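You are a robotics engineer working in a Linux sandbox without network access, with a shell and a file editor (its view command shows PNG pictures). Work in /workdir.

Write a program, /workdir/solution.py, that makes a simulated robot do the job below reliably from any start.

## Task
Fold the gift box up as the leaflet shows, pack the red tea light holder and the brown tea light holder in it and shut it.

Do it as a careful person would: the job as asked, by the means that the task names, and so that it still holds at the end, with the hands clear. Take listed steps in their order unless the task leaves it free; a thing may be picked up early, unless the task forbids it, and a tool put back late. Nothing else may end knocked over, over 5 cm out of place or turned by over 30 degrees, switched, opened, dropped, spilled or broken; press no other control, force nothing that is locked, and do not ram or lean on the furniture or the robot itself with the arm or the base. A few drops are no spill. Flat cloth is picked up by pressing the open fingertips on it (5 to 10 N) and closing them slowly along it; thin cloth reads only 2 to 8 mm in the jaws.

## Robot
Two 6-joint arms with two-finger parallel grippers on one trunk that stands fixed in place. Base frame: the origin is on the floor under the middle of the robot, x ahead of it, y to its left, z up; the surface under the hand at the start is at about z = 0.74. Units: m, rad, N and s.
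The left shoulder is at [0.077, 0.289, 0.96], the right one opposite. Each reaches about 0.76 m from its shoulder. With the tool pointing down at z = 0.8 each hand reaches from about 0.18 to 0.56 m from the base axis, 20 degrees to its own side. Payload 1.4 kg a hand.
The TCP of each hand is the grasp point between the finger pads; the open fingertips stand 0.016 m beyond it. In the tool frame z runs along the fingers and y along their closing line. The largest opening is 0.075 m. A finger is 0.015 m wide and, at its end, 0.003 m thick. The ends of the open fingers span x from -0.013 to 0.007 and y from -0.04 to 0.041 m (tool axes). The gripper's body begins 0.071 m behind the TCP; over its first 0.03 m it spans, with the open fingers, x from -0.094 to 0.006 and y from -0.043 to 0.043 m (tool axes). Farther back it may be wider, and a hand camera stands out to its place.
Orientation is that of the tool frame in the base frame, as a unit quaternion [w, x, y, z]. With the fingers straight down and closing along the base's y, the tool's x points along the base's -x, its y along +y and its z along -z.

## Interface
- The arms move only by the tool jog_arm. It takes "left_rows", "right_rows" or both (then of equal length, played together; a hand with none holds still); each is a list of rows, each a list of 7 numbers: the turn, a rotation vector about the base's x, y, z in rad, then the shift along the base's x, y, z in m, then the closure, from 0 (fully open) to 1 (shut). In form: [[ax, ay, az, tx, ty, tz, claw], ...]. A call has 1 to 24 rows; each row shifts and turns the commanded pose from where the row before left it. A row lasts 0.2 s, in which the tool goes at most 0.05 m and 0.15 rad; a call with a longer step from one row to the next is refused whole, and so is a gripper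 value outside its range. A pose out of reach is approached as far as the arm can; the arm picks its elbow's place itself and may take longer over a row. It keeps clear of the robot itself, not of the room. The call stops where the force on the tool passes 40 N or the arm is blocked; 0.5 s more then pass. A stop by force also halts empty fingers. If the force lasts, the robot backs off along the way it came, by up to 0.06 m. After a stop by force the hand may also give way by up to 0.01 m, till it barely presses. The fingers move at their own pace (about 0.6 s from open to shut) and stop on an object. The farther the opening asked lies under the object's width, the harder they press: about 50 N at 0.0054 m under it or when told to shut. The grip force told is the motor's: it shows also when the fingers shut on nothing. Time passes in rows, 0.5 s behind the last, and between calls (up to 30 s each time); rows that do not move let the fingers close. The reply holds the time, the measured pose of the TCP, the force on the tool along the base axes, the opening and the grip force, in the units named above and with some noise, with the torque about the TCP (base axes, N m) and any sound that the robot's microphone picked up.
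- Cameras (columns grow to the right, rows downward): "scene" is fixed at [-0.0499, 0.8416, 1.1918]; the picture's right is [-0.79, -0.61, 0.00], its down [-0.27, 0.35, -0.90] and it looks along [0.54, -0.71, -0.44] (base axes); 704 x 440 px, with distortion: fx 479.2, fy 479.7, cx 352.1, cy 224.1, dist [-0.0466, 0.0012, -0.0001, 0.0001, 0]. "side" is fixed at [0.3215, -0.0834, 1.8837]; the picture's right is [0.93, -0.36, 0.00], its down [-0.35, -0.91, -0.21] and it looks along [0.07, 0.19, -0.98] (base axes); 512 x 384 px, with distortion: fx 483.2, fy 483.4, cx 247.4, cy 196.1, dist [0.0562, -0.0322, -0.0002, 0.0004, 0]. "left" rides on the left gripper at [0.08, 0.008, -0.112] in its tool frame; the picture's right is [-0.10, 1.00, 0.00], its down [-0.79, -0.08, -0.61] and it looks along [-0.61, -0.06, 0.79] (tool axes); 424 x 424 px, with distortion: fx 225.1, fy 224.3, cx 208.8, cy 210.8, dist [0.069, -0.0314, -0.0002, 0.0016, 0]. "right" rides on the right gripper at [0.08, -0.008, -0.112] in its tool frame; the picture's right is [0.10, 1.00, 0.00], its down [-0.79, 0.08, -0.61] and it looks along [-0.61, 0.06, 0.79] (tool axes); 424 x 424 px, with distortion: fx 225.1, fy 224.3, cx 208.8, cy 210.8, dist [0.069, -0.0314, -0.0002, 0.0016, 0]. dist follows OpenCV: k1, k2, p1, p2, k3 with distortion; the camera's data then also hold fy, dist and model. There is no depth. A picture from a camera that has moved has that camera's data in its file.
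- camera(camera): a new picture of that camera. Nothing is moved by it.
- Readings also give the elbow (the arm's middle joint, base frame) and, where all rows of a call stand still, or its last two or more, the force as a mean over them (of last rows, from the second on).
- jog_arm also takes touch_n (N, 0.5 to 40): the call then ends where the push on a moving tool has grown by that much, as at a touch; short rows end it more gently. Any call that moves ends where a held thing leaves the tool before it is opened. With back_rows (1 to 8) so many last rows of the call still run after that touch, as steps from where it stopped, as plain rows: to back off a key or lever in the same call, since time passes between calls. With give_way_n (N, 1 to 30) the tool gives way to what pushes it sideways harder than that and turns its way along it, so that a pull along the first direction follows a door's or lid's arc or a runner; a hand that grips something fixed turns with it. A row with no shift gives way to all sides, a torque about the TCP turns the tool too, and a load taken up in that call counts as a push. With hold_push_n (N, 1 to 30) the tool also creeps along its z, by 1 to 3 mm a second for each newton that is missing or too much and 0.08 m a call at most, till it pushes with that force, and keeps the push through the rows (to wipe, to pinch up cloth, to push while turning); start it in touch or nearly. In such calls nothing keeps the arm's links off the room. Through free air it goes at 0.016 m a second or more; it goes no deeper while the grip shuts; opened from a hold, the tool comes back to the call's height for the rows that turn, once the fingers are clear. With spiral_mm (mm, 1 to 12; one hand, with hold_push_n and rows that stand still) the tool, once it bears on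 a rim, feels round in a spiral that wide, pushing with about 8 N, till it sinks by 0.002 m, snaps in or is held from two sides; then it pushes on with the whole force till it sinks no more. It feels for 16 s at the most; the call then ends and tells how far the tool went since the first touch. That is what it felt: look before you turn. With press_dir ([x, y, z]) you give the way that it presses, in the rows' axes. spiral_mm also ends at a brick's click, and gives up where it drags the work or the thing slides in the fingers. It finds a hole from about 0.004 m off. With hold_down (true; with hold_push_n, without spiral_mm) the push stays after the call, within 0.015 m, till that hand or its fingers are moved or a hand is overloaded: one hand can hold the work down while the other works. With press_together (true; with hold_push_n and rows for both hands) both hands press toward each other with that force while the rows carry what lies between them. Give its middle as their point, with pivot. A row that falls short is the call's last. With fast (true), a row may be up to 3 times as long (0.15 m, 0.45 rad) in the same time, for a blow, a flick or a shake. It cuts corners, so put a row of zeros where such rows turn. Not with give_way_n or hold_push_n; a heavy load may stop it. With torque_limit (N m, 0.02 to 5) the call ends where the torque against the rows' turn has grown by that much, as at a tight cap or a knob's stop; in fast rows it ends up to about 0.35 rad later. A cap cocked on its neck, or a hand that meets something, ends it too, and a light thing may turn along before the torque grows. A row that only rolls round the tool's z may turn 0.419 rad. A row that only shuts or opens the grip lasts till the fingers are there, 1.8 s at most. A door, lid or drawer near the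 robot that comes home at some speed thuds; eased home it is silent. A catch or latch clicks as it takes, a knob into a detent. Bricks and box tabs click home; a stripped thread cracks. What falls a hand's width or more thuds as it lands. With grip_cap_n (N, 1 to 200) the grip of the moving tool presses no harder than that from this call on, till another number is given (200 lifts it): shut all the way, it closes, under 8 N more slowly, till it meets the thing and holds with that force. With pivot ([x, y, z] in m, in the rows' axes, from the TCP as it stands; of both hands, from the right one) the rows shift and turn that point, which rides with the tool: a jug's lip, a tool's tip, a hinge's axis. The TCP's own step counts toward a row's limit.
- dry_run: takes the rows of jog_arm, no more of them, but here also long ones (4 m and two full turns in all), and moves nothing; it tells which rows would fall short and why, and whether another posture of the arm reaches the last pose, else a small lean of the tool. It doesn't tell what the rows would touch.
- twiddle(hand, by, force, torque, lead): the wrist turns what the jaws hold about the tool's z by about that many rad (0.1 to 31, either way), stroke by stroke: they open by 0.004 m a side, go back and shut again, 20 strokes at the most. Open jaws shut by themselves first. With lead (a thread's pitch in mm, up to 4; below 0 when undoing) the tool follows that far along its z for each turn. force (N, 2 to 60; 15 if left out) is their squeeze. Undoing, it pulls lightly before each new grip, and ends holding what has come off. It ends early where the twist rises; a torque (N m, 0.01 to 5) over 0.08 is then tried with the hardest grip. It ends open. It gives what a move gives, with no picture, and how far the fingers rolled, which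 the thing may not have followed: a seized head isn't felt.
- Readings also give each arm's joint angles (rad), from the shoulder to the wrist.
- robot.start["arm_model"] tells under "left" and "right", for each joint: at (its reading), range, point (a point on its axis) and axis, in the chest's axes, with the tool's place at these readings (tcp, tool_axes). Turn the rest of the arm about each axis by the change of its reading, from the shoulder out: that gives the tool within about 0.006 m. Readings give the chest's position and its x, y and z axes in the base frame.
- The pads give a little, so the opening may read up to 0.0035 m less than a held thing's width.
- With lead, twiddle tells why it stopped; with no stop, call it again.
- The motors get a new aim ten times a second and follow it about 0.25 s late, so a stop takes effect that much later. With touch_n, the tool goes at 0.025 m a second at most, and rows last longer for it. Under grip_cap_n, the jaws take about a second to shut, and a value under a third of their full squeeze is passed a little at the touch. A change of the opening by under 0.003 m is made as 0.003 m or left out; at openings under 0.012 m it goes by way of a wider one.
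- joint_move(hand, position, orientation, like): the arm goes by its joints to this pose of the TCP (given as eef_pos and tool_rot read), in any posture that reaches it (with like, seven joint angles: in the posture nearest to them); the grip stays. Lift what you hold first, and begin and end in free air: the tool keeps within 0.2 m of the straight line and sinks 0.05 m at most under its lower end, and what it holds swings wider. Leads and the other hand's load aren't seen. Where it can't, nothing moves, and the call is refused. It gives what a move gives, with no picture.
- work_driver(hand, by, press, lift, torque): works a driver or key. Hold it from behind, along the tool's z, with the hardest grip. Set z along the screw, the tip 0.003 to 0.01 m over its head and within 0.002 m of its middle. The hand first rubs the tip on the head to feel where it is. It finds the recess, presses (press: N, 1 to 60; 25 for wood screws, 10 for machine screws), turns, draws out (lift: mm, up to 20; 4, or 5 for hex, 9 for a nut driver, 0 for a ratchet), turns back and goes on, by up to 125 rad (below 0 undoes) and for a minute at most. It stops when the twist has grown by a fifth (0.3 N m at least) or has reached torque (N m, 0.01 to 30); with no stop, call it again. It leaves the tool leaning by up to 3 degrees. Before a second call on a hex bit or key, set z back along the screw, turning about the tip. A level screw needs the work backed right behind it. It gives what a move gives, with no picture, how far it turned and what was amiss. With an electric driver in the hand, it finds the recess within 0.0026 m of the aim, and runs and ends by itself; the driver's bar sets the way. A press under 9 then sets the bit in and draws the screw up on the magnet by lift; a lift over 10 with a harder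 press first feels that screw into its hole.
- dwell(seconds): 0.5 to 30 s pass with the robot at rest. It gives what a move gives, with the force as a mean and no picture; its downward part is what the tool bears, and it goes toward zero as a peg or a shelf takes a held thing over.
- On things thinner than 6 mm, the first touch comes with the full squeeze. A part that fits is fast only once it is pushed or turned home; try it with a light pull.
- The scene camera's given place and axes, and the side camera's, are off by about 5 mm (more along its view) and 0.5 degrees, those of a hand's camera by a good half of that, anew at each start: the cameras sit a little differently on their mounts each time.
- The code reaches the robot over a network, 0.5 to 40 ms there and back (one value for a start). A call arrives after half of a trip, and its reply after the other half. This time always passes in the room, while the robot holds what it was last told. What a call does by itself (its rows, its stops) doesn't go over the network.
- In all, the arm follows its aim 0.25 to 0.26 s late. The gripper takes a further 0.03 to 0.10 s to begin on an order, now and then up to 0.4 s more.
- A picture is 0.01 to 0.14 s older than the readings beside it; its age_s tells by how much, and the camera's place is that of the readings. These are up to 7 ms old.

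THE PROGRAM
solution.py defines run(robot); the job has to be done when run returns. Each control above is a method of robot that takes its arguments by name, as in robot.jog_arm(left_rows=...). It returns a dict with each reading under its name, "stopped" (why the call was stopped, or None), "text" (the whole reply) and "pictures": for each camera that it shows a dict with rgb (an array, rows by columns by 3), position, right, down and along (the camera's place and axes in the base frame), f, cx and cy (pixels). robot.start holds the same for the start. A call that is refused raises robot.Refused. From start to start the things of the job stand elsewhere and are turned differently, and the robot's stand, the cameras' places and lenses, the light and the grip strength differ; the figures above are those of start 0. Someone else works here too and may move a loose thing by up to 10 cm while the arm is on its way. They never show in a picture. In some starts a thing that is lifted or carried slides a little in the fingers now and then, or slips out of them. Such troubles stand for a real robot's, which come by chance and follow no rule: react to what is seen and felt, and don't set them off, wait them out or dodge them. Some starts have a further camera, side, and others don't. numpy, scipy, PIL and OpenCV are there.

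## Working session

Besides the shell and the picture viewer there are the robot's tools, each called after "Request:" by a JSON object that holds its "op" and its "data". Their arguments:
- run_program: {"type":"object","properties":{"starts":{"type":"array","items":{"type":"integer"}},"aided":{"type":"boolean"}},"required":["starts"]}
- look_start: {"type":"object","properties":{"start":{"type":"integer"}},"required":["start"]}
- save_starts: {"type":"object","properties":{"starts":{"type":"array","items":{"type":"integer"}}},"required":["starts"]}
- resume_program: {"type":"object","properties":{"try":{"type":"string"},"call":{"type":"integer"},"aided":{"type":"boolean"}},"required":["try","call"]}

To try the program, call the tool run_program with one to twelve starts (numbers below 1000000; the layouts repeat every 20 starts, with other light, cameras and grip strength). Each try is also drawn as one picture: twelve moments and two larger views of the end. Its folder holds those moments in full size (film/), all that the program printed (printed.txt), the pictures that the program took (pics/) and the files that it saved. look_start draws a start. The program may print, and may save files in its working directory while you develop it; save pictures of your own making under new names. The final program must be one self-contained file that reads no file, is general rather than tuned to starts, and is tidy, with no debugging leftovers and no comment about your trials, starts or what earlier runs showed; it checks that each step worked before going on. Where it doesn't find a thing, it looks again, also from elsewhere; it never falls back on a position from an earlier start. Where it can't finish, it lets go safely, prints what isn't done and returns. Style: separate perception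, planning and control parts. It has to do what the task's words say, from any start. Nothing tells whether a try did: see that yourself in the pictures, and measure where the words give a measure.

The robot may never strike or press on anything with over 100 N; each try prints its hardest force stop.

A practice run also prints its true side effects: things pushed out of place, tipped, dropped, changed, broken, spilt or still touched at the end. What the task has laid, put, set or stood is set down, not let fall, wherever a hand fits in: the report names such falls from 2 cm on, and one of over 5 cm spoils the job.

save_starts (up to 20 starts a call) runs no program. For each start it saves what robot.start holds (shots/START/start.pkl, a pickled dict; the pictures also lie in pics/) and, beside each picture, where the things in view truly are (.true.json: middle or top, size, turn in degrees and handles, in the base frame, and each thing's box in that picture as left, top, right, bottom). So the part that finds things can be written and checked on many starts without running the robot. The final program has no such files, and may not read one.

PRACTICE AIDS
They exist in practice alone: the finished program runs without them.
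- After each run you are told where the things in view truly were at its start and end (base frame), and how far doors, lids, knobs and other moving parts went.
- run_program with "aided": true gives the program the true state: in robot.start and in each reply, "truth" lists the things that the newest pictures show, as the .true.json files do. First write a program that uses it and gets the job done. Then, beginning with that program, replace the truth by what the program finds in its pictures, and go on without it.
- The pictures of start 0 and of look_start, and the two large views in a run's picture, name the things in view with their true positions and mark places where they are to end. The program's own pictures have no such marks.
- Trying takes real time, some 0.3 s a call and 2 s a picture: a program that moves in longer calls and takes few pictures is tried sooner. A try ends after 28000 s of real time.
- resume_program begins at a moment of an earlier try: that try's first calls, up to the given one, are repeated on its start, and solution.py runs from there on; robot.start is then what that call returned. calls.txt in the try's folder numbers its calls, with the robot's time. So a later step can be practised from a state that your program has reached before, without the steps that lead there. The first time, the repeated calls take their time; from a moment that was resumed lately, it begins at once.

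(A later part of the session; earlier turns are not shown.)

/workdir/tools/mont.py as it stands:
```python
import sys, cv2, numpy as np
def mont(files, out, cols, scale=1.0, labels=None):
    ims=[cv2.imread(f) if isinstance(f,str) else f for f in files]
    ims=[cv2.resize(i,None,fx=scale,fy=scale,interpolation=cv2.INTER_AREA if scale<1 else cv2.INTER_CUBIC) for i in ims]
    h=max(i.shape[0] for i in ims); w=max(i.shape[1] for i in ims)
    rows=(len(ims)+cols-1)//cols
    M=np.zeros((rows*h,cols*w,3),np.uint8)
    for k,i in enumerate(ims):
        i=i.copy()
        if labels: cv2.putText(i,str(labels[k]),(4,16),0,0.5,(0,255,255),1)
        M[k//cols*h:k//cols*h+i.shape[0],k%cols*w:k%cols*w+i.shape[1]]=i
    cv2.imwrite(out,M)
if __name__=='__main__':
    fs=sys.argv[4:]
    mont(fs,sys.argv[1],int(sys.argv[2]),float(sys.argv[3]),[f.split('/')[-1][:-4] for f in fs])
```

```bash
cd /workdir; ls -R runs/002_start0; head -60 runs/002_start0/printed.txt; grep -E "goal|left_eef|left_tool|left_wrist" runs/002_start0/printed.txt; cat runs/002_start0/calls.txt | cut -c1-200; python3 tools/mont.py view/a.png 3 1.5 runs/002_start0/pics/*left.png
```

```text
runs/002_start0:
calls.txt
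film
film.png
pics
printed.txt
solution.py

runs/002_start0/film:
00_0s.png
01_0s.png
02_5s.png
03_5s.png
04_11s.png
05_11s.png
06_16s.png
07_16s.png
08_16s.png
09_16s.png
10_16s.png
11_16s.png

runs/002_start0/pics:
000_left.json
000_left.png
000_right.json
000_right.png
000_scene.json
000_scene.png
000_side.json
000_side.png
002_left.json
002_left.png
004_left.json
004_left.png
007_left.json
007_left.png
009_left.json
009_left.png
011_left.json
011_left.png
013_left.json
013_left.png
016_left.json
016_left.png
018_left.json
018_left.png
020_left.json
020_left.png
023_scene.json
023_scene.png
/workdir/runs/002_start0 ['.link', 'solution.py', 'printed.txt', 'pics'] True 3.13.15 (main, Aug  5 2026, 12:25:43) [GCC 15.3.0]
['Refused', 'start']
goal [0.4, 0.12, 1.0]
clock: 1.4
left_eef_pos: [0.3929, 0.1142, 0.9916]
left_tool_rot: [0.016, 0.001, 1.0, -0.009]
left_wrist_force: [8.3, -3.3, 3.0]
left_moment: [-0.11, -0.05, -0.06]
left_gripper_width: 0.0749
left_grasp_force: 0.1
left_joint angles: [0.457, 0.581, 0.0, 1.021, 1.504, 1.569, 0.456]
left_elbow: [0.208, 0.2271, 1.1809]
left hand out of reach, approached as far as the arm can: row 4 (row 4: joint 4 at its end (1 is at the shoulder); short by 0.014 m and 0.0 rad)
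right_eef_pos: [0.2714, -0.4525, 0.9942]
right_tool_rot: [-0.001, 0.0, 1.0, -0.004]
right_wrist_force: [-0.3, 0.1, -0.4]
right_moment: [-0.01, -0.03, -0.01]
right_gripper_width: 0.0749
right_grasp_force: 0.0
right_joint angles: [-0.532, 0.094, 0.0, 1.672, 1.374, 1.58, -0.532]
right_elbow: [0.0982, -0.3231, 1.223]
left joints allow a turn about the tool's z of: [2.618, -1.571]
chest position: [-0.0, -0.0, 0.9601]
chest axes: [[1.0, 0.0, 0.0], [0.0, 1.0, 0.0], [0.0, 0.0, 1.0]]
dict_keys(['stopped', 'text', 'clock', 'left_eef_pos', 'left_tool_rot', 'left_wrist_force', 'left_moment', 'left_gripper_width', 'left_grasp_force', 'left_joint angles', 'left_elbow', 'left hand out of reach, approached as far as the arm can', 'right_eef_pos', 'right_tool_rot', 'right_wrist_force', 'right_moment', 'right_gripper_width', 'right_grasp_force', 'right_joint angles', 'right_elbow', "left joints allow a turn about the tool's z of", 'chest position', 'chest axes', 'truth', 'pictures']) []
goal [0.4, 0.25, 1.0]
clock: 3.0
left_eef_pos: [0.3981, 0.2538, 0.9988]
left_tool_rot: [-0.004, -0.001, 1.0, 0.003]
left_wrist_force: [5.9, -0.8, 2.0]
left_moment: [-0.04, -0.04, 0.05]
left_gripper_width: 0.0749
left_grasp_force: 0.1
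left_joint angles: [0.122, 0.466, 0.0, 1.173, 1.511, 1.578, 0.124]
left_elbow: [0.198, 0.2829, 1.196]
right_eef_pos: [0.2714, -0.4525, 0.9942]
right_tool_rot: [-0.001, 0.0, 1.0, -0.005]
right_wrist_force: [0.1, 0.7, 0.6]
right_moment: [-0.02, -0.02, 0.01]
right_gripper_width: 0.0749
right_grasp_force: 0.0
right_joint angles: [-0.532, 0.094, 0.0, 1.672, 1.374, 1.58, -0.532]
right_elbow: [0.0982, -0.3231, 1.223]
left joints allow a turn about the tool's z of: [0.0, 0.0]
chest position: [-0.0, -0.0, 0.9601]
chest axes: [[1.0, 0.0, 0.0], [0.0, 1.0, 0.0], [0.0, 0.0, 1.0]]
dict_keys(['stopped', 'text', 'clock', 'left_eef_pos', 'left_tool_rot', 'left_wrist_force', 'left_moment', 'left_gripper_width', 'left_grasp_force', 'left_joint angles', 'left_elbow', 'right_eef_pos', 'right_tool_rot', 'right_wrist_force', 'right_moment', 'right_gripper_width', 'right_grasp_force', 'right_joint angles', 'right_elbow', "left joints allow a turn about the tool's z of", 'chest position', 'chest axes', 'truth', 'pictures']) []
goal [0.47, 0.25, 1.0]
clock: 5.2
left_eef_pos: [0.4671, 0.2514, 1.002]
left_tool_rot: [0.411, -0.005, 0.912, 0.004]
left_wrist_force: [3.2, 0.0, 1.4]
left_moment: [-0.04, 0.08, -0.01]
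left_gripper_width: 0.0749
left_grasp_force: 0.1
left_joint angles: [0.159, -0.038, 0.0, 1.965, 0.374, 1.702, 0.113]
left_elbow: [0.0699, 0.298, 1.2241]
right_eef_pos: [0.2714, -0.4525, 0.9942]
right_tool_rot: [-0.001, 0.0, 1.0, -0.005]
right_wrist_force: [0.4, -0.1, -0.3]
goal [0.4, 0.12, 1.0]
left_eef_pos: [0.3929, 0.1142, 0.9916]
left_tool_rot: [0.016, 0.001, 1.0, -0.009]
left_wrist_force: [8.3, -3.3, 3.0]
dict_keys(['stopped', 'text', 'clock', 'left_eef_pos', 'left_tool_rot', 'left_wrist_force', 'left_moment', 'left_gripper_width', 'left_grasp_force', 'left_joint angles', 'left_elbow', 'left hand out of reach, approached as far as the arm can', 'right_eef_pos', 'right_tool_rot', 'right_wrist_force', 'right_moment', 'right_gripper_width', 'right_grasp_force', 'right_joint angles', 'right_elbow', "left joints allow a turn about the tool's z of", 'chest position', 'chest axes', 'truth', 'pictures']) []
goal [0.4, 0.25, 1.0]
left_eef_pos: [0.3981, 0.2538, 0.9988]
left_tool_rot: [-0.004, -0.001, 1.0, 0.003]
left_wrist_force: [5.9, -0.8, 2.0]
dict_keys(['stopped', 'text', 'clock', 'left_eef_pos', 'left_tool_rot', 'left_wrist_force', 'left_moment', 'left_gripper_width', 'left_grasp_force', 'left_joint angles', 'left_elbow', 'right_eef_pos', 'right_tool_rot', 'right_wrist_force', 'right_moment', 'right_gripper_width', 'right_grasp_force', 'right_joint angles', 'right_elbow', "left joints allow a turn about the tool's z of", 'chest position', 'chest axes', 'truth', 'pictures']) []
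goal [0.47, 0.25, 1.0]
left_eef_pos: [0.4671, 0.2514, 1.002]
left_tool_rot: [0.411, -0.005, 0.912, 0.004]
left_wrist_force: [3.2, 0.0, 1.4]
dict_keys(['stopped', 'text', 'clock', 'left_eef_pos', 'left_tool_rot', 'left_wrist_force', 'left_moment', 'left_gripper_width', 'left_grasp_force', 'left_joint angles', 'left_elbow', 'right_eef_pos', 'right_tool_rot', 'right_wrist_force', 'right_moment', 'right_gripper_width', 'right_grasp_force', 'right_joint angles', 'right_elbow', "left joints allow a turn about the tool's z of", 'chest position', 'chest axes', 'truth', 'pictures']) []
goal [0.53, 0.32, 1.02]
left_eef_pos: [0.5285, 0.3185, 1.0202]
left_tool_rot: [0.426, 0.001, 0.905, 0.001]
left_wrist_force: [-1.7, -1.2, -1.6]
dict_keys(['stopped', 'text', 'clock', 'left_eef_pos', 'left_tool_rot', 'left_wrist_force', 'left_moment', 'left_gripper_width', 'left_grasp_force', 'left_joint angles', 'left_elbow', 'right_eef_pos', 'right_tool_rot', 'right_wrist_force', 'right_moment', 'right_gripper_width', 'right_grasp_force', 'right_joint angles', 'right_elbow', "left joints allow a turn about the tool's z of", 'chest position', 'chest axes', 'truth', 'pictures']) []
goal [0.53, 0.2, 1.02]
left_eef_pos: [0.5309, 0.2007, 1.0207]
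left_tool_rot: [0.426, 0.004, 0.905, -0.002]
left_wrist_force: [-2.0, 0.7, 2.2]
dict_keys(['stopped', 'text', 'clock', 'left_eef_pos', 'left_tool_rot', 'left_wrist_force', 'left_moment', 'left_gripper_width', 'left_grasp_force', 'left_joint angles', 'left_elbow', 'right_eef_pos', 'right_tool_rot', 'right_wrist_force', 'right_moment', 'right_gripper_width', 'right_grasp_force', 'right_joint angles', 'right_elbow', "left joints allow a turn about the tool's z of", 'chest position', 'chest axes', 'truth', 'pictures']) []
goal [0.53, 0.1, 1.02]
left_eef_pos: [0.5298, 0.1012, 1.0181]
left_tool_rot: [0.42, 0.0, 0.907, -0.001]
left_wrist_force: [-7.9, 5.5, -3.9]
dict_keys(['stopped', 'text', 'clock', 'left_eef_pos', 'left_tool_rot', 'left_wrist_force', 'left_moment', 'left_gripper_width', 'left_grasp_force', 'left_joint angles', 'left_elbow', 'right_eef_pos', 'right_tool_rot', 'right_wrist_force', 'right_moment', 'right_gripper_width', 'right_grasp_force', 'right_joint angles', 'right_elbow', "left joints allow a turn about the tool's z of", 'chest position', 'chest axes', 'truth', 'pictures']) []
goal [0.53, 0.1, 0.95]
left_eef_pos: [0.5312, 0.1016, 0.9476]
left_tool_rot: [0.459, -0.004, 0.889, 0.0]
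left_wrist_force: [0.9, -0.6, 3.8]
dict_keys(['stopped', 'text', 'clock', 'left_eef_pos', 'left_tool_rot', 'left_wrist_force', 'left_moment', 'left_gripper_width', 'left_grasp_force', 'left_joint angles', 'left_elbow', 'right_eef_pos', 'right_tool_rot', 'right_wrist_force', 'right_moment', 'right_gripper_width', 'right_grasp_force', 'right_joint angles', 'right_elbow', "left joints allow a turn about the tool's z of", 'chest position', 'chest axes', 'truth', 'pictures']) []
goal [0.53, 0.2, 0.95]
left_eef_pos: [0.5295, 0.1983, 0.9496]
left_tool_rot: [0.462, 0.003, 0.887, 0.003]
left_wrist_force: [4.2, -3.0, 0.4]
dict_keys(['stopped', 'text', 'clock', 'left_eef_pos', 'left_tool_rot', 'left_wrist_force', 'left_moment', 'left_gripper_width', 'left_grasp_force', 'left_joint angles', 'left_elbow', 'right_eef_pos', 'right_tool_rot', 'right_wrist_force', 'right_moment', 'right_gripper_width', 'right_grasp_force', 'right_joint angles', 'right_elbow', "left joints allow a turn about the tool's z of", 'chest position', 'chest axes', 'truth', 'pictures']) []
goal [0.53, 0.32, 0.95]
left_eef_pos: [0.5296, 0.3201, 0.9509]
left_tool_rot: [0.463, -0.001, 0.887, 0.001]
left_wrist_force: [1.8, -0.4, 1.0]
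dict_keys(['stopped', 'text', 'clock', 'left_eef_pos', 'left_tool_rot', 'left_wrist_force', 'left_moment', 'left_gripper_width', 'left_grasp_force', 'left_joint angles', 'left_elbow', 'right_eef_pos', 'right_tool_rot', 'right_wrist_force', 'right_moment', 'right_gripper_width', 'right_grasp_force', 'right_joint angles', 'right_elbow', "left joints allow a turn about the tool's z of", 'chest position', 'chest axes', 'truth', 'pictures']) []
goal [0.35, 0.32, 0.95]
left_eef_pos: [0.3497, 0.3182, 0.9528]
left_tool_rot: [0.0, -0.001, 1.0, -0.003]
left_wrist_force: [0.5, -0.9, -0.1]
dict_keys(['stopped', 'text', 'clock', 'left_eef_pos', 'left_tool_rot', 'left_wrist_force', 'left_moment', 'left_gripper_width', 'left_grasp_force', 'left_joint angles', 'left_elbow', 'right_eef_pos', 'right_tool_rot', 'right_wrist_force', 'right_moment', 'right_gripper_width', 'right_grasp_force', 'right_joint angles', 'right_elbow', "left joints allow a turn about the tool's z of", 'chest position', 'chest axes', 'truth', 'pictures']) []
1 1.4 s jog_arm
2 1.5 s camera
3 3.0 s jog_arm
4 3.1 s camera
5 5.2 s jog_arm
6 5.2 s camera
7 6.6 s jog_arm
8 6.6 s camera
9 8.0 s jog_arm
10 8.0 s camera
11 9.5 s jog_arm
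12 9.6 s camera
13 10.7 s jog_arm
14 10.8 s camera
15 12.1 s jog_arm
16 12.1 s camera
17 13.7 s jog_arm
18 13.7 s camera
19 16.1 s jog_arm
20 16.1 s camera
```

View /workdir/view/a.png

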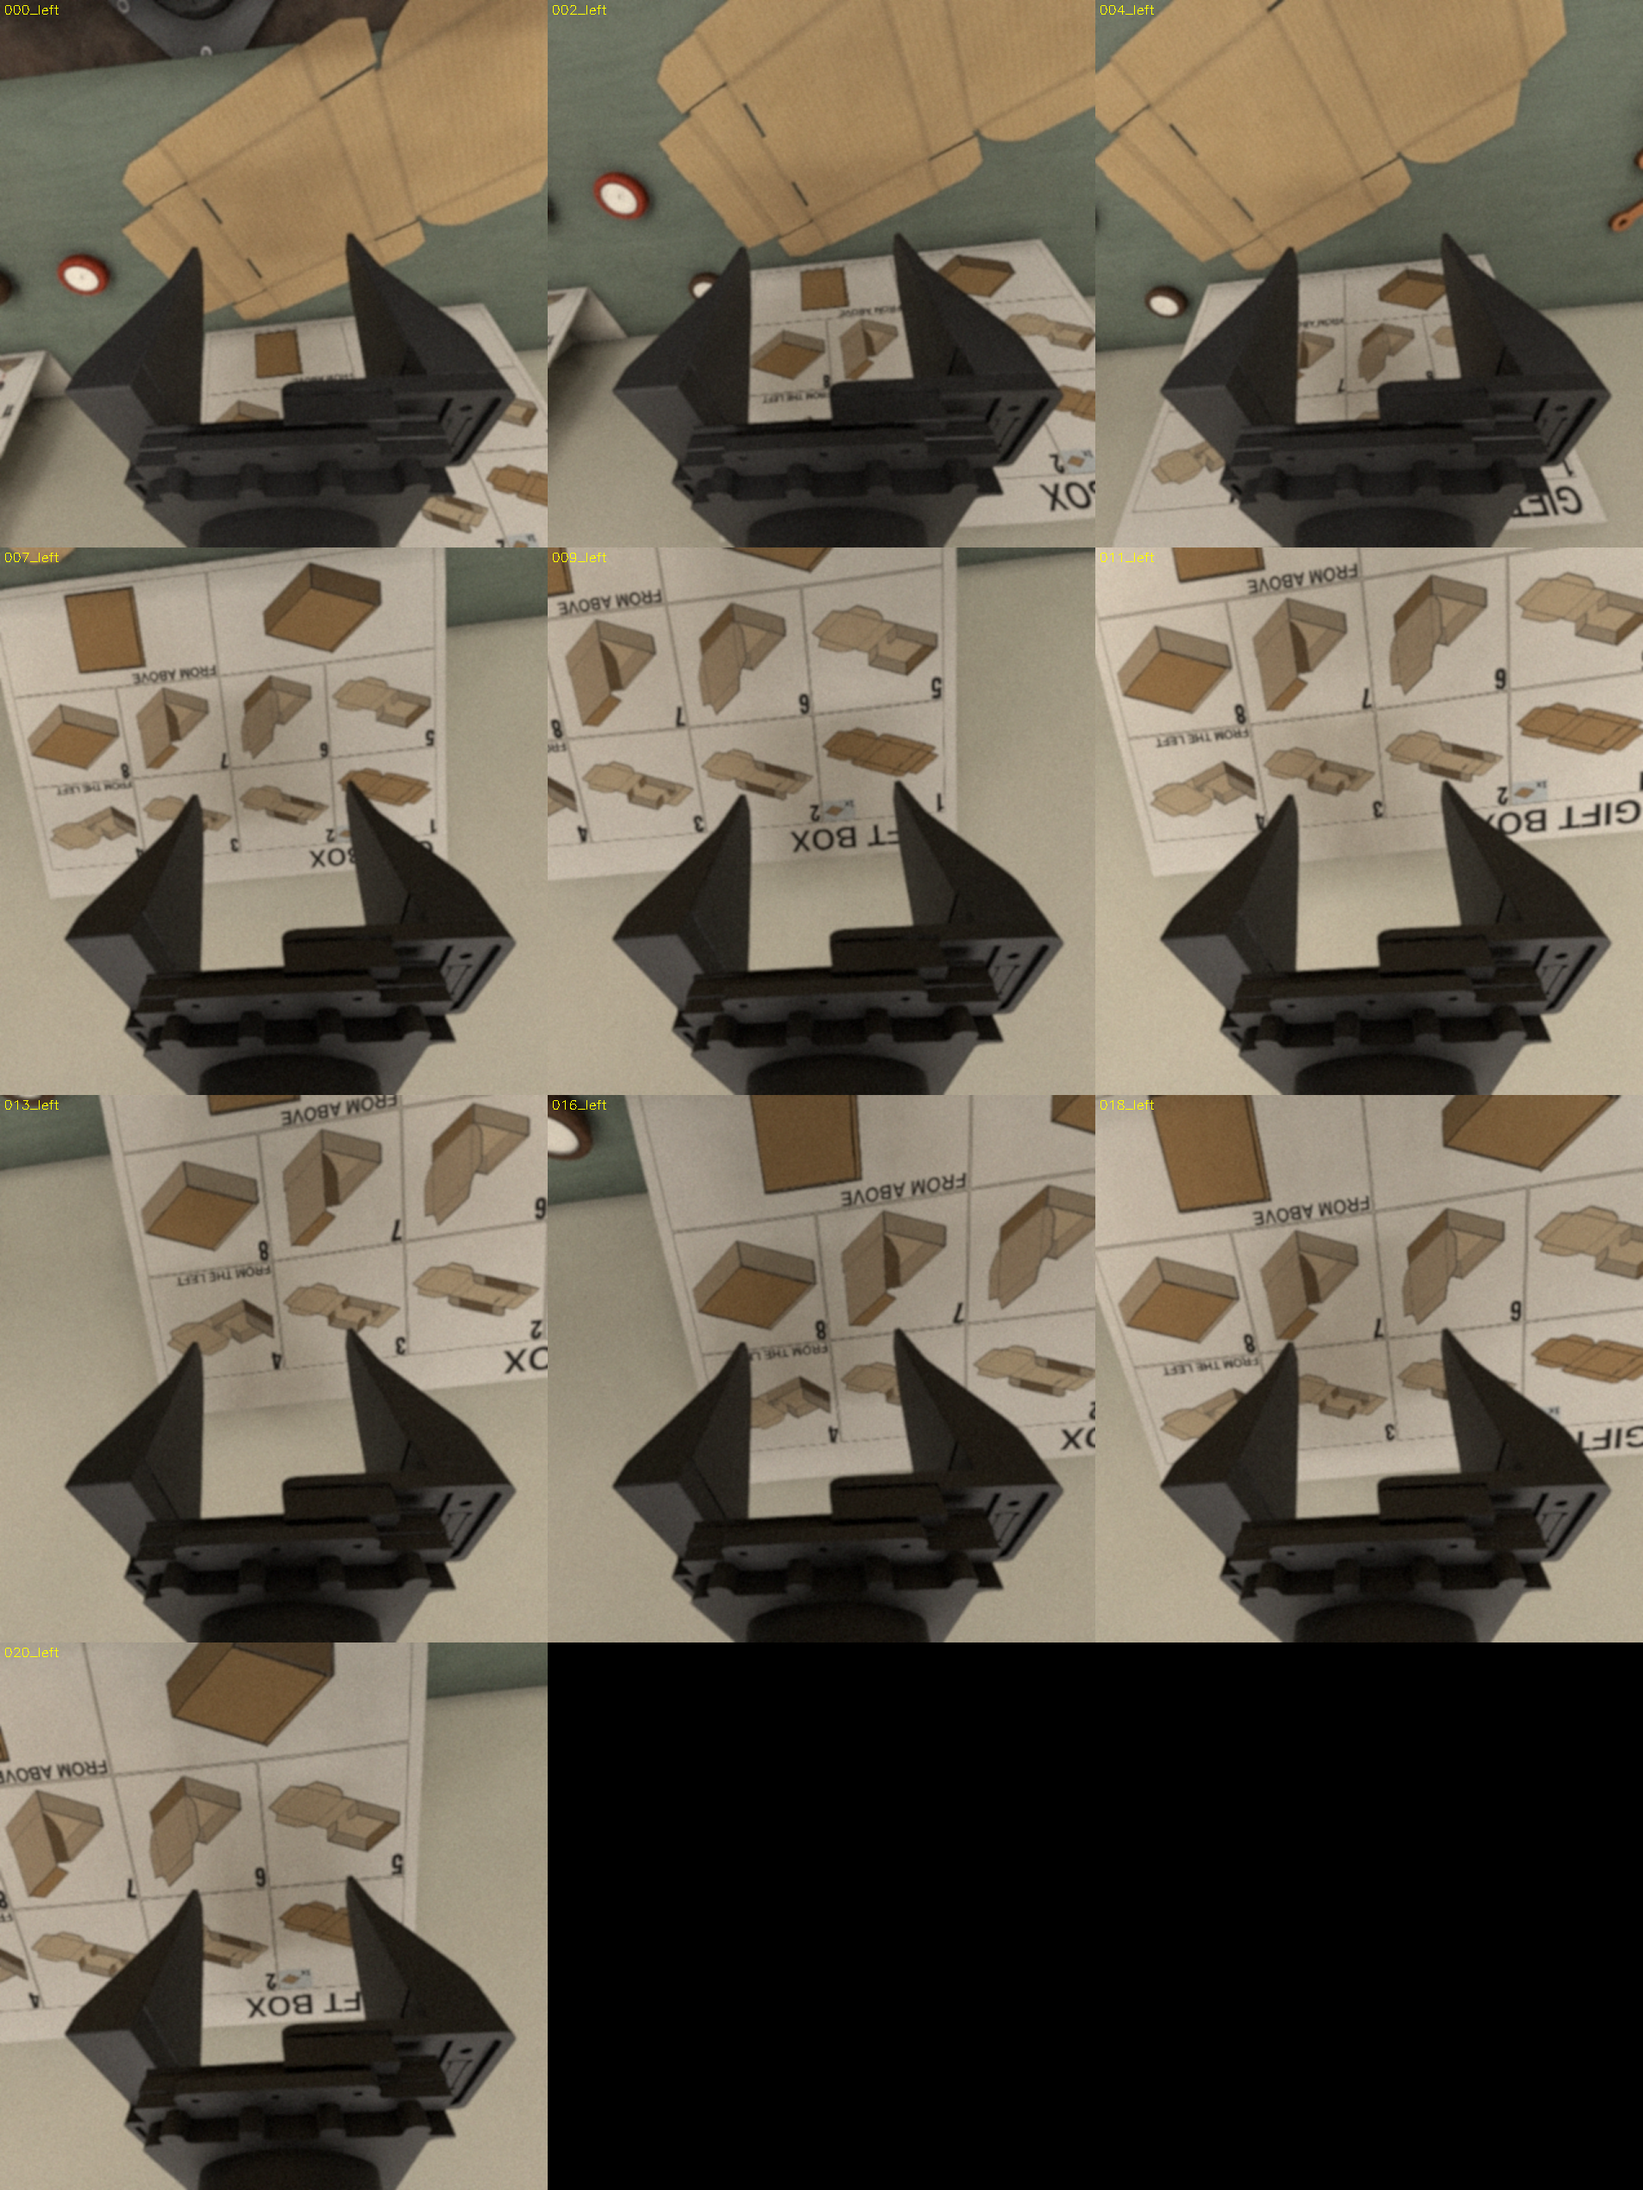

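View /workdir/runs/002_start0/film.png

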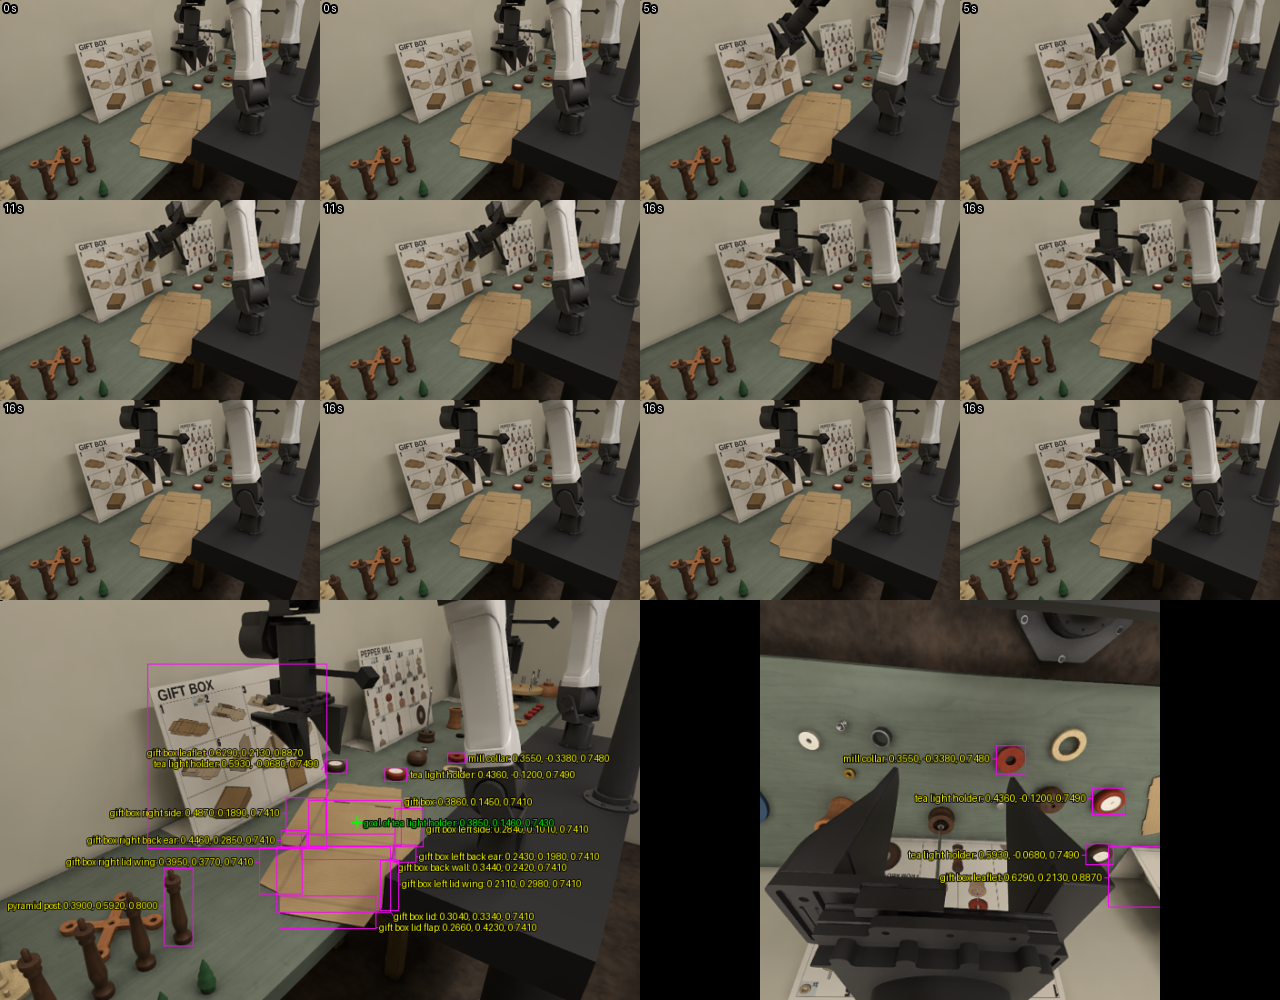

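```bash
cd /workdir; python3 - <<'E'
import cv2,numpy as np
a=cv2.imread('runs/002_start0/pics/011_left.png')[0:250][::-1,::-1]
b=cv2.imread('runs/002_start0/pics/009_left.png')[0:250][::-1,::-1]
cv2.imwrite('view/a.png',cv2.resize(np.vstack([a,b[30:210]]),None,fx=3.5,fy=3.5,interpolation=cv2.INTER_CUBIC))
E
```

```text
(no output)
```

View /workdir/view/a.png

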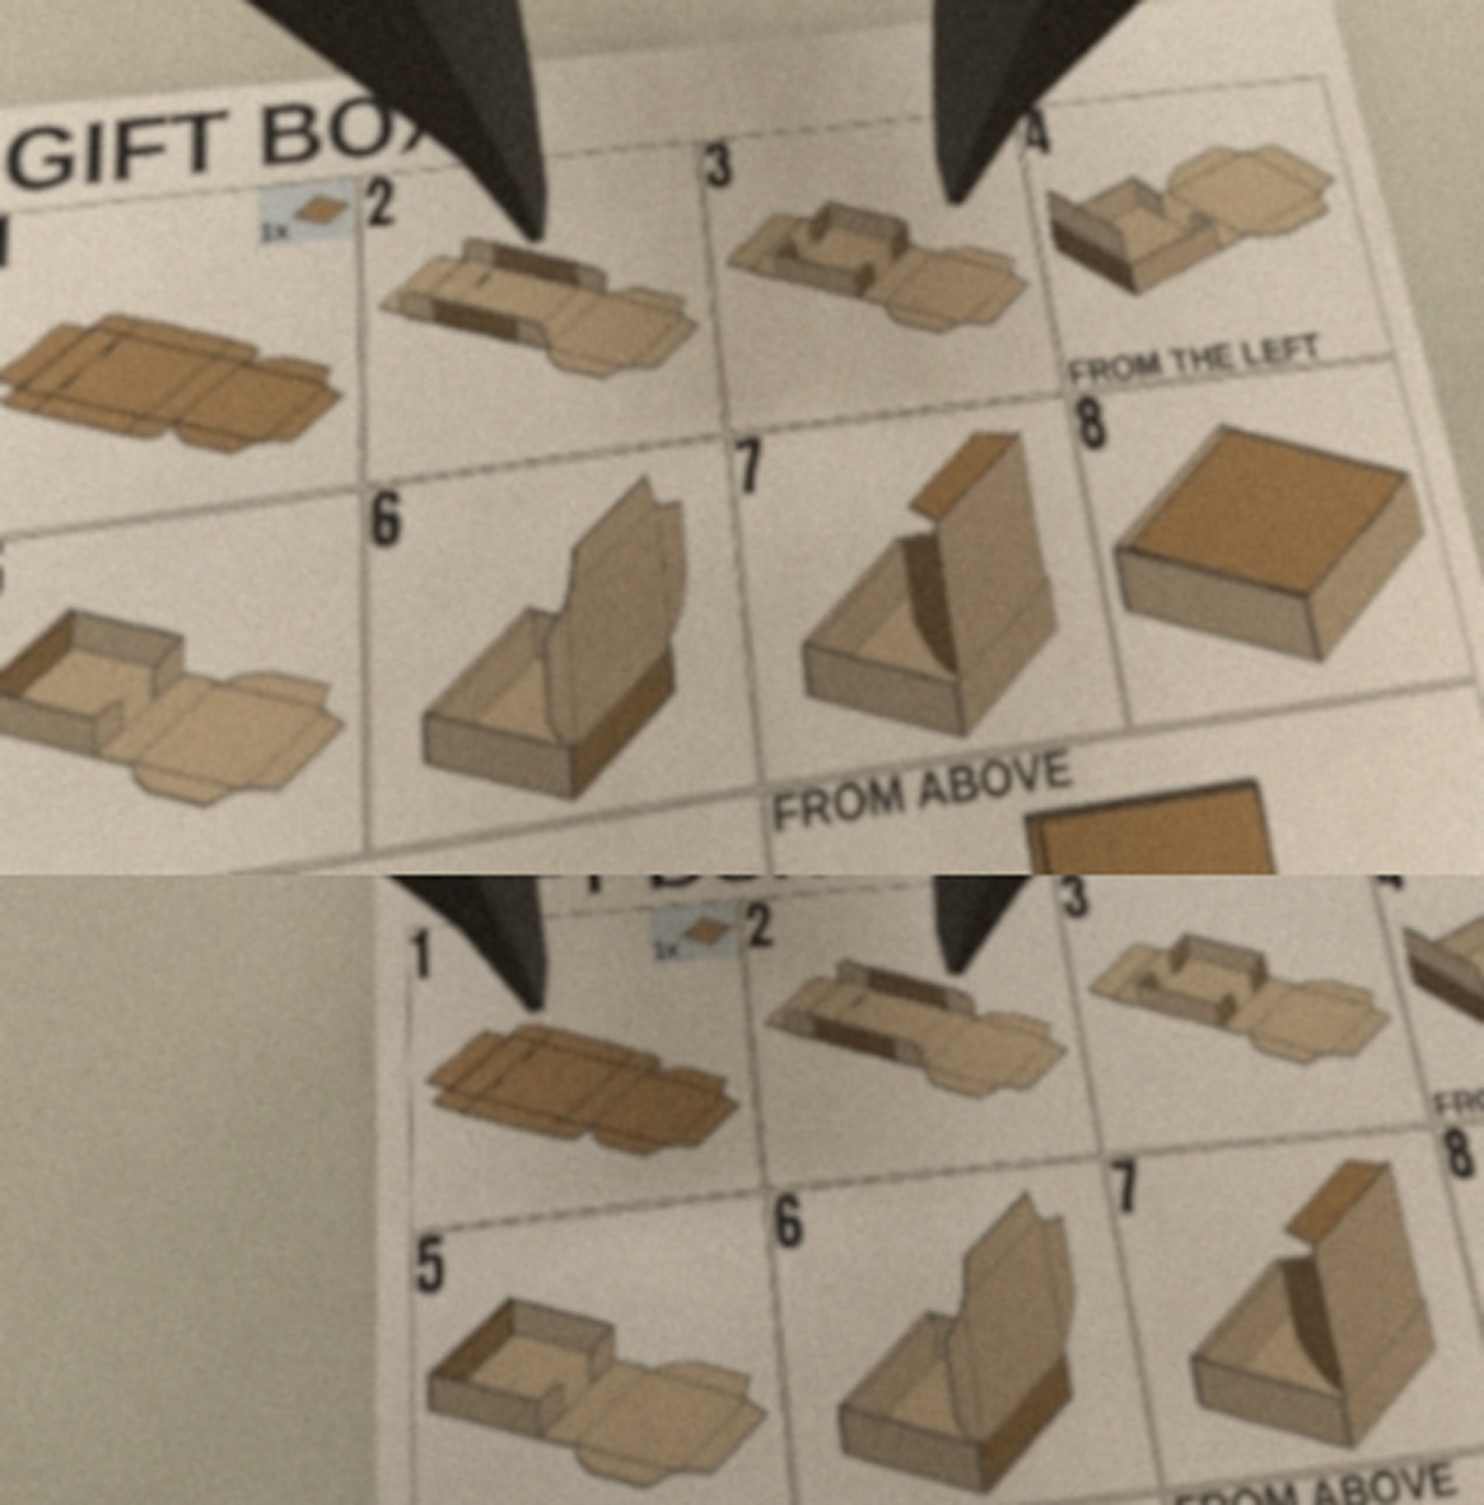

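```bash
cd /workdir; pip list 2>/dev/null | head -30; which gcc g++ cc; mkdir -p dev
python3 - <<'E'
import pickle,numpy as np
from scipy.spatial.transform import Rotation as Ro
np.set_printoptions(precision=4,suppress=True)
for s in (0,5,11):
  d=pickle.load(open(f'/workdir/shots/{s}/start.pkl','rb'))
  for h in ('left','right'):
    m=d['arm_model'][h]
    P=np.array(m['point']);A=np.array(m['axis']);t=np.array(m['tcp']);R=np.array(m['tool_axes']).T
    for j in range(7):
        if j==2: continue
        r=Ro.from_rotvec(-A[j]/np.linalg.norm(A[j])*m['at'][j]).as_matrix()
        for k in range(j+1,7):
            P[k]=P[j]+r@(P[k]-P[j]);A[k]=r@A[k]
        t=P[j]+r@(t-P[j]);R=r@R
    if s==0 or h=='left': print(s,h,'\n',np.hstack([P,A]),t,R.ravel())
E
```

```text
0 left 
 [[ 0.06    0.3    -0.0409  0.      0.     -1.    ]
 [ 0.08    0.3     0.     -0.      1.0001  0.    ]
 [ 0.08    0.3     0.      0.      0.      0.    ]
 [ 0.08    0.3     0.264  -0.      1.0001  0.    ]
 [ 0.0199  0.3     0.509  -0.      1.0001  0.    ]
 [-0.0195  0.3     0.583  -1.0001 -0.      0.0002]
 [ 0.0199  0.2647  0.583   0.      1.      0.    ]] [0.0639 0.1337 0.583 ] [ 1.      0.0002 -0.      0.     -0.     -1.     -0.0002  1.     -0.    ]
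0 right 
 [[ 0.06   -0.3    -0.0409  0.      0.      1.    ]
 [ 0.0799 -0.3     0.     -0.0001  1.      0.    ]
 [ 0.0799 -0.3     0.      0.      0.      0.    ]
 [ 0.08   -0.2999  0.264  -0.0001  1.     -0.    ]
 [ 0.02   -0.3     0.5089 -0.0001  1.     -0.    ]
 [-0.0195 -0.3     0.5829  1.      0.0001  0.    ]
 [ 0.02   -0.2648  0.583  -0.0001  1.     -0.    ]] [ 0.0639 -0.1338  0.5829] [ 1.     -0.     -0.0001  0.     -0.      1.     -0.     -1.     -0.    ]
5 left 
 [[ 0.06    0.3    -0.0409  0.      0.     -1.    ]
 [ 0.08    0.2999  0.     -0.      1.      0.    ]
 [ 0.08    0.2999  0.      0.      0.      0.    ]
 [ 0.08    0.2999  0.264  -0.      1.      0.    ]
 [ 0.02    0.2999  0.5089 -0.      1.      0.    ]
 [-0.0194  0.3     0.583  -1.     -0.      0.0002]
 [ 0.02    0.2647  0.5829  0.      1.     -0.0001]] [0.064  0.1338 0.583 ] [ 1.      0.0002 -0.     -0.      0.0001 -1.     -0.0001  1.      0.0001]
11 left 
 [[ 0.06    0.3    -0.0409  0.      0.     -1.    ]
 [ 0.08    0.3    -0.      0.      1.      0.    ]
 [ 0.08    0.3    -0.      0.      0.      0.    ]
 [ 0.08    0.3     0.264   0.      1.      0.    ]
 [ 0.02    0.3     0.509   0.      1.     -0.    ]
 [-0.0194  0.3     0.583  -1.      0.     -0.    ]
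 [ 0.0201  0.2647  0.5831  0.      1.      0.    ]] [0.064  0.1337 0.583 ] [ 1. -0. -0. -0. -0. -1.  0.  1. -0.]which: no gcc in (/usr/local/sbin:/usr/local/bin:/usr/sbin:/usr/bin:/sbin:/bin)
which: no g++ in (/usr/local/sbin:/usr/local/bin:/usr/sbin:/usr/bin:/sbin:/bin)
which: no cc in (/usr/local/sbin:/usr/local/bin:/usr/sbin:/usr/bin:/sbin:/bin)
```

```bash
cd /workdir; cat > dev/base.py <<'E'
import numpy as np, cv2, pickle, json, glob, os
from scipy.spatial.transform import Rotation as Ro
np.set_printoptions(precision=4,suppress=True,linewidth=160)
DOWN=np.diag([-1.,1,-1])
def quatR(q): return Ro.from_quat([q[1],q[2],q[3],q[0]]).as_matrix()
def Rquat(R):
    q=Ro.from_matrix(R).as_quat(); return [q[3],q[0],q[1],q[2]]
def expm(v): return cv2.Rodrigues(np.asarray(v,float))[0]
def logm(R): return Ro.from_matrix(R).as_rotvec()
Rx=lambda a:expm([np.radians(a),0,0])
Ry=lambda a:expm([0,np.radians(a),0])
Rz=lambda a:expm([0,0,np.radians(a)])
def T(R=np.eye(3),p=(0,0,0)):
    M=np.eye(4);M[:3,:3]=R;M[:3,3]=p;return M
def inv(M): return T(M[:3,:3].T,-M[:3,:3].T@M[:3,3])
def ap(M,P): return np.asarray(P)@M[:3,:3].T+M[:3,3]
class Kin:
    def __init__(s,start,h):
        m=start['arm_model'][h]; keep=[0,1,3,4,5,6]
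        P=np.array(m['point'])[keep];A=np.array(m['axis'])[keep];at=np.array(m['at'])[keep]
        A/=np.linalg.norm(A,axis=1)[:,None]
        t=np.array(m['tcp']);R=Ro.from_matrix(np.array(m['tool_axes']).T).as_matrix()
        for j in range(6):
            r=expm(-A[j]*at[j])
            P[j+1:]=P[j]+(P[j+1:]-P[j])@r.T;A[j+1:]=A[j+1:]@r.T
            t=P[j]+r@(t-P[j]);R=r@R
        c=np.array(start['chest position'])
        s.P=P+c;s.A=A;s.T0=T(R,t+c);s.lim=np.array(m['range'])[keep]
    def frames(s,q):
        M=np.eye(4);out=[]
        for j in range(6):
            r=expm(s.A[j]*q[j]);M=M@T(r,s.P[j]-r@s.P[j]);out.append(M)
        return out
    def fk(s,q): return s.frames(q)[-1]@s.T0
    def jac(s,q):
        F=s.frames(q);p=(F[-1]@s.T0)[:3,3];J=np.zeros((6,6))
        for j in range(6):
            a=F[j][:3,:3]@s.A[j];J[:3,j]=np.cross(a,p-ap(F[j],s.P[j]));J[3:,j]=a
        return J
    def ik(s,M):
        P,A=s.P,s.A
        W0=np.array([P[5][0],P[4][1],P[4][2]])
        W=ap(M@inv(s.T0),W0)
        d=W-P[0];az=np.arctan2(d[1],d[0]);q0=az*A[0][2]
        r=expm([0,0,-az]);Rr=r@M[:3,:3]@s.T0[:3,:3].T
        a6=Rr@A[5]
        q4=np.arccos(np.clip(a6[1]*A[5][1],-1,1))
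        v=expm(A[4]*q4)@A[5]
        phi=np.arctan2(a6[0],a6[2])-np.arctan2(v[0],v[2])
        Rp=expm([0,phi,0])
        rest=(Rp@expm(A[4]*q4)).T@Rr
        q5=logm(rest)@A[5]
        w=r@d+P[0]-Rp@(W0-P[3])-P[1]
        u1=P[2]-P[1];u2=P[3]-P[2];l1=np.hypot(u1[0],u1[2]);l2=np.hypot(u2[0],u2[2]);L=np.hypot(w[0],w[2])
        c=(L*L-l1*l1-l2*l2)/(2*l1*l2)
        if abs(c)>1: return None
        e=np.arccos(c)
        q2=e-np.arctan2(u2[0],u2[2])
        q1=np.arctan2(w[0],w[2])-np.arctan2(l2*np.sin(e),l1+l2*np.cos(e))
        q3=(phi-q1-q2+np.pi)%(2*np.pi)-np.pi
        return np.array([q0,q1,q2,q3,q4,q5])
    def margin(s,M):
        q=s.ik(M)
        if q is None: return -1
        return min((q-s.lim[:,0]).min(),(s.lim[:,1]-q).min())
def q6(r,h): return np.array(r[h+'_joint angles'])[[0,1,3,4,5,6]]
def pose(r,h): return T(quatR(r[h+'_tool_rot']),r[h+'_eef_pos'])
def camT(p):
    return T(Ro.from_matrix(np.array([p['right'],p['down'],p['along']]).T).as_matrix(),p['position'])
def camK(p): return np.array([[p['f'],0,p['cx']],[0,p['fy'],p['cy']],[0,0,1.]]),np.array(p['dist'],float)
def proj(p,Pc):
    x=Pc[...,0]/Pc[...,2];y=Pc[...,1]/Pc[...,2];k1,k2,p1,p2,k3=p['dist'];r=x*x+y*y;g=1+r*(k1+r*(k2+r*k3))
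    return np.stack([p['f']*(x*g+2*p1*x*y+p2*(r+2*x*x))+p['cx'],p['fy']*(y*g+p1*(r+2*y*y)+2*p2*x*y)+p['cy']],-1)
def rays(p,uv):
    K,d=camK(p);n=cv2.undistortPointsIter(np.asarray(uv,float).reshape(-1,1,2),K,d,None,None,(3,30,1e-9)).reshape(-1,2)
    return np.c_[n,np.ones(len(n))]
def truth_box(tr):
    D={t['name']:t for t in tr}
    if 'gift box' not in D: return None
    b=D['gift box'];return T(Rz(b['yaw']),b['centre'])
class Rob:
    def __init__(s,robot):
        s.robot=robot;s.r=robot.start;s.log=[];s.n=0
        s.claw={h:max(0,1-s.r[h+'_gripper_width']/0.075) for h in('left','right')}
        s.claw={h:(0. if c<0.02 else 1. if c>0.95 else c) for h,c in s.claw.items()}
        s.kin={h:Kin(pickle.load(open('/workdir/shots/0/start.pkl','rb')),h) for h in('left','right')}
        s.cmd={h:pose(s.r,h) for h in('left','right')}
    def jog(s,**k):
        r=s.robot.jog_arm(**k);s.r=r;s.n+=1;s.log.append(('jog',s.n,k,r));return r
    def rows(s,M0,M1,claw,step=0.03,turn=0.12):
        rv=logm(M1[:3,:3]@M0[:3,:3].T);d=M1[:3,3]-M0[:3,3]
        n=int(max(1,np.ceil(np.linalg.norm(rv)/turn),np.ceil(np.linalg.norm(d)/step)))
        return [[float(x) for x in list(rv/n)+list(d/n)+[claw]]]*n
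    def go(s,h,M,claw=None,step=0.03,**k):
        if claw is not None:s.claw[h]=claw
        rows=s.rows(pose(s.r,h),M,s.claw[h],step)
        for i in range(0,len(rows),24): r=s.jog(**{h+'_rows':rows[i:i+24]},**k)
        return r
    def rel(s,h,d,n=1,rv=(0,0,0),**k):
        return s.jog(**{h+'_rows':[[float(x)/n for x in list(rv)+list(d)]+[s.claw[h]]]*n},**k)
    def cam(s,c):
        r=s.robot.camera(camera=c);s.n+=1;s.log.append(('cam',s.n,c,r,s.r));return r
    def show(s,h,tag=''):
        r=s.r;print(tag,'n',s.n,'t',r['clock'],h[0],r[h+'_eef_pos'],'F',r[h+'_wrist_force'],'w',r[h+'_gripper_width'],r['stopped'] or '',[ (k,v) for k,v in r.items() if 'reach' in k or 'sound' in k or 'heard' in k] or '')
    def save(s): pickle.dump(s.log,open('log.pkl','wb'))
E
python3 - <<'E'
import sys; sys.path.insert(0,'/workdir/dev')
from base import *
d=pickle.load(open('/workdir/shots/0/start.pkl','rb'))
for h in('left','right'):
    K=Kin(d,h); q=q6(d,h); print(q,K.ik(pose(d,h)),K.fk(q)[:3,3],d[h+'_eef_pos'])
    q=np.array([.3,.7,1.2,-.4,1.0,.8]);print(K.ik(K.fk(q)))
K=Kin(d,'left')
for z in (.76,.85,.95,1.0):
  print('z',z)
  for x in np.arange(.15,.66,.05):
    print('%.2f'%x,' '.join('%5.2f'%K.margin(T(DOWN,[x,y,z])) for y in np.arange(.5,-.31,-.1)))
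E
cat > solution.py <<'E'
import sys; sys.path.insert(0,'/workdir/dev')
from base import *
import time
def run(robot):
    b=Rob(robot); t0=time.time()
    B=truth_box(robot.start['truth'])
    def view(h,pb,R):
        M=T(R,ap(B,pb)); M[2,3]=pb[2]
        if b.kin[h].margin(M)<0.02: print('skip',pb); return
        b.go(h,M); b.cam(h)
    h='left'
    for pb in [(0.02,-0.1,.88),(-.08,-.12,.84),(.04,-.16,.82),(.12,-.1,.84),(.12,0,.84),(.12,.1,.84),(.12,.2,.84),(.12,.3,.84),(.02,.3,.84),(-.06,.3,.84),(-.04,.2,.84),(-.06,.1,.84),(-.06,0,.84),(.03,.05,.9)]:
        view(h,pb,Ry(-8)@DOWN)
    view(h,(0,0.1,.95),Rz(60)@DOWN)
    view(h,(0,0.1,.95),Rz(-60)@DOWN)
    view(h,(0,0.1,.95),DOWN)
    print('wall',time.time()-t0)
    M=T(DOWN,ap(B,[0,0.1,0.05])); b.go(h,M,claw=1); b.show(h); b.cam(h)
    for i in range(3): b.rel(h,[0,0,0]); b.show(h,'zero')
    for i in range(3): b.rel(h,[0.001,0,0]); b.show(h,'+1x')
    for i in range(5): b.rel(h,[-0.001,0,0]); b.show(h,'-1x')
    for i in range(12): b.rel(h,[0,0,-0.004]); b.show(h,'-4z')
    b.cam(h); b.cam('scene')
    for i in range(2): b.rel(h,[0,0,0],n=3); b.show(h,'zero')
    for i in range(8): b.rel(h,[0,0,0.004]); b.show(h,'+4z')
    print('wall',time.time()-t0)
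    b.save()
    print('.\n'*600)
E
```

```text
[0.552 0.293 1.6   1.244 1.564 0.55 ] [0.5517 0.2943 1.5995 1.2461 1.5646 0.5497] [0.3123 0.1162 0.9518] [0.3121, 0.1166, 0.9516]
[ 0.3     0.6999  1.2002 -0.4001  1.      0.8   ]
[-0.532  0.094  1.672  1.374  1.58  -0.532] [-0.5339  0.0946  1.671   1.3737  1.5787 -0.534 ] [ 0.2714 -0.452   0.9941] [0.2714, -0.4524, 0.9942]
[ 0.3     0.7003  1.1996 -0.3999  0.9999  0.7999]
z 0.76
0.15  0.57  0.27  0.14  0.27  0.57  0.91  0.80  0.39 -1.00
0.20  0.70  0.44  0.34  0.44  0.70  0.98  0.74  0.22 -1.00
0.25  0.87  0.63  0.54  0.63  0.87  0.91  0.66 -1.00 -1.00
0.30  0.99  0.84  0.76  0.84  0.99  0.82  0.55 -1.00 -1.00
0.35  0.89  0.99  0.99  0.99  0.89  0.71  0.36 -1.00 -1.00
0.40  0.76  0.87  0.90  0.87  0.76  0.56 -1.00 -1.00 -1.00
0.45  0.60  0.72  0.76  0.72  0.60  0.30 -1.00 -1.00 -1.00
0.50  0.34  0.53  0.58  0.53  0.34 -1.00 -1.00 -1.00 -1.00
0.55 -1.00 -1.00  0.18 -1.00 -1.00 -1.00 -1.00 -1.00 -1.00
0.60 -1.00 -1.00 -1.00 -1.00 -1.00 -1.00 -1.00 -1.00 -1.00
0.65 -1.00 -1.00 -1.00 -1.00 -1.00 -1.00 -1.00 -1.00 -1.00
z 0.85
0.15  0.71  0.45  0.35  0.45  0.71  0.70  0.52  0.04 -1.00
0.20  0.75  0.59  0.51  0.59  0.75  0.66  0.47 -1.00 -1.00
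0.25  0.72  0.76  0.68  0.76  0.72  0.61  0.39 -1.00 -1.00
0.30  0.67  0.73  0.74  0.73  0.67  0.54  0.27 -1.00 -1.00
0.35  0.60  0.67  0.69  0.67  0.60  0.44 -1.00 -1.00 -1.00
0.40  0.49  0.58  0.61  0.58  0.49  0.29 -1.00 -1.00 -1.00
0.45  0.34  0.45  0.49  0.45  0.34 -1.00 -1.00 -1.00 -1.00
0.50 -1.00  0.25  0.31  0.25 -1.00 -1.00 -1.00 -1.00 -1.00
0.55 -1.00 -1.00 -1.00 -1.00 -1.00 -1.00 -1.00 -1.00 -1.00
0.60 -1.00 -1.00 -1.00 -1.00 -1.00 -1.00 -1.00 -1.00 -1.00
0.65 -1.00 -1.00 -1.00 -1.00 -1.00 -1.00 -1.00 -1.00 -1.00
z 0.95
0.15  0.33  0.25  0.18  0.25  0.33  0.31  0.15 -1.00 -1.00
0.20  0.34  0.31  0.28  0.31  0.34  0.29  0.09 -1.00 -1.00
0.25  0.33  0.34  0.33  0.34  0.33  0.25 -0.01 -1.00 -1.00
0.30  0.29  0.33  0.34  0.33  0.29  0.18 -1.00 -1.00 -1.00
0.35  0.23  0.29  0.31  0.29  0.23  0.06 -1.00 -1.00 -1.00
0.40  0.12  0.22  0.24  0.22  0.12 -1.00 -1.00 -1.00 -1.00
0.45 -0.14  0.07  0.12  0.07 -0.14 -1.00 -1.00 -1.00 -1.00
0.50 -1.00 -1.00 -1.00 -1.00 -1.00 -1.00 -1.00 -1.00 -1.00
0.55 -1.00 -1.00 -1.00 -1.00 -1.00 -1.00 -1.00 -1.00 -1.00
0.60 -1.00 -1.00 -1.00 -1.00 -1.00 -1.00 -1.00 -1.00 -1.00
0.65 -1.00 -1.00 -1.00 -1.00 -1.00 -1.00 -1.00 -1.00 -1.00
z 1.0
0.15  0.13  0.06 -0.00  0.06  0.13  0.12 -0.07 -1.00 -1.00
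0.20  0.14  0.11  0.08  0.11  0.14  0.09 -0.17 -1.00 -1.00
0.25  0.13  0.14  0.13  0.14  0.13  0.04 -1.00 -1.00 -1.00
0.30  0.10  0.13  0.14  0.13  0.10 -0.04 -1.00 -1.00 -1.00
0.35  0.02  0.09  0.11  0.09  0.02 -0.25 -1.00 -1.00 -1.00
0.40 -0.13  0.00  0.03  0.00 -0.13 -1.00 -1.00 -1.00 -1.00
0.45 -1.00 -0.21 -0.13 -0.21 -1.00 -1.00 -1.00 -1.00 -1.00
0.50 -1.00 -1.00 -1.00 -1.00 -1.00 -1.00 -1.00 -1.00 -1.00
0.55 -1.00 -1.00 -1.00 -1.00 -1.00 -1.00 -1.00 -1.00 -1.00
0.60 -1.00 -1.00 -1.00 -1.00 -1.00 -1.00 -1.00 -1.00 -1.00
0.65 -1.00 -1.00 -1.00 -1.00 -1.00 -1.00 -1.00 -1.00 -1.00
```

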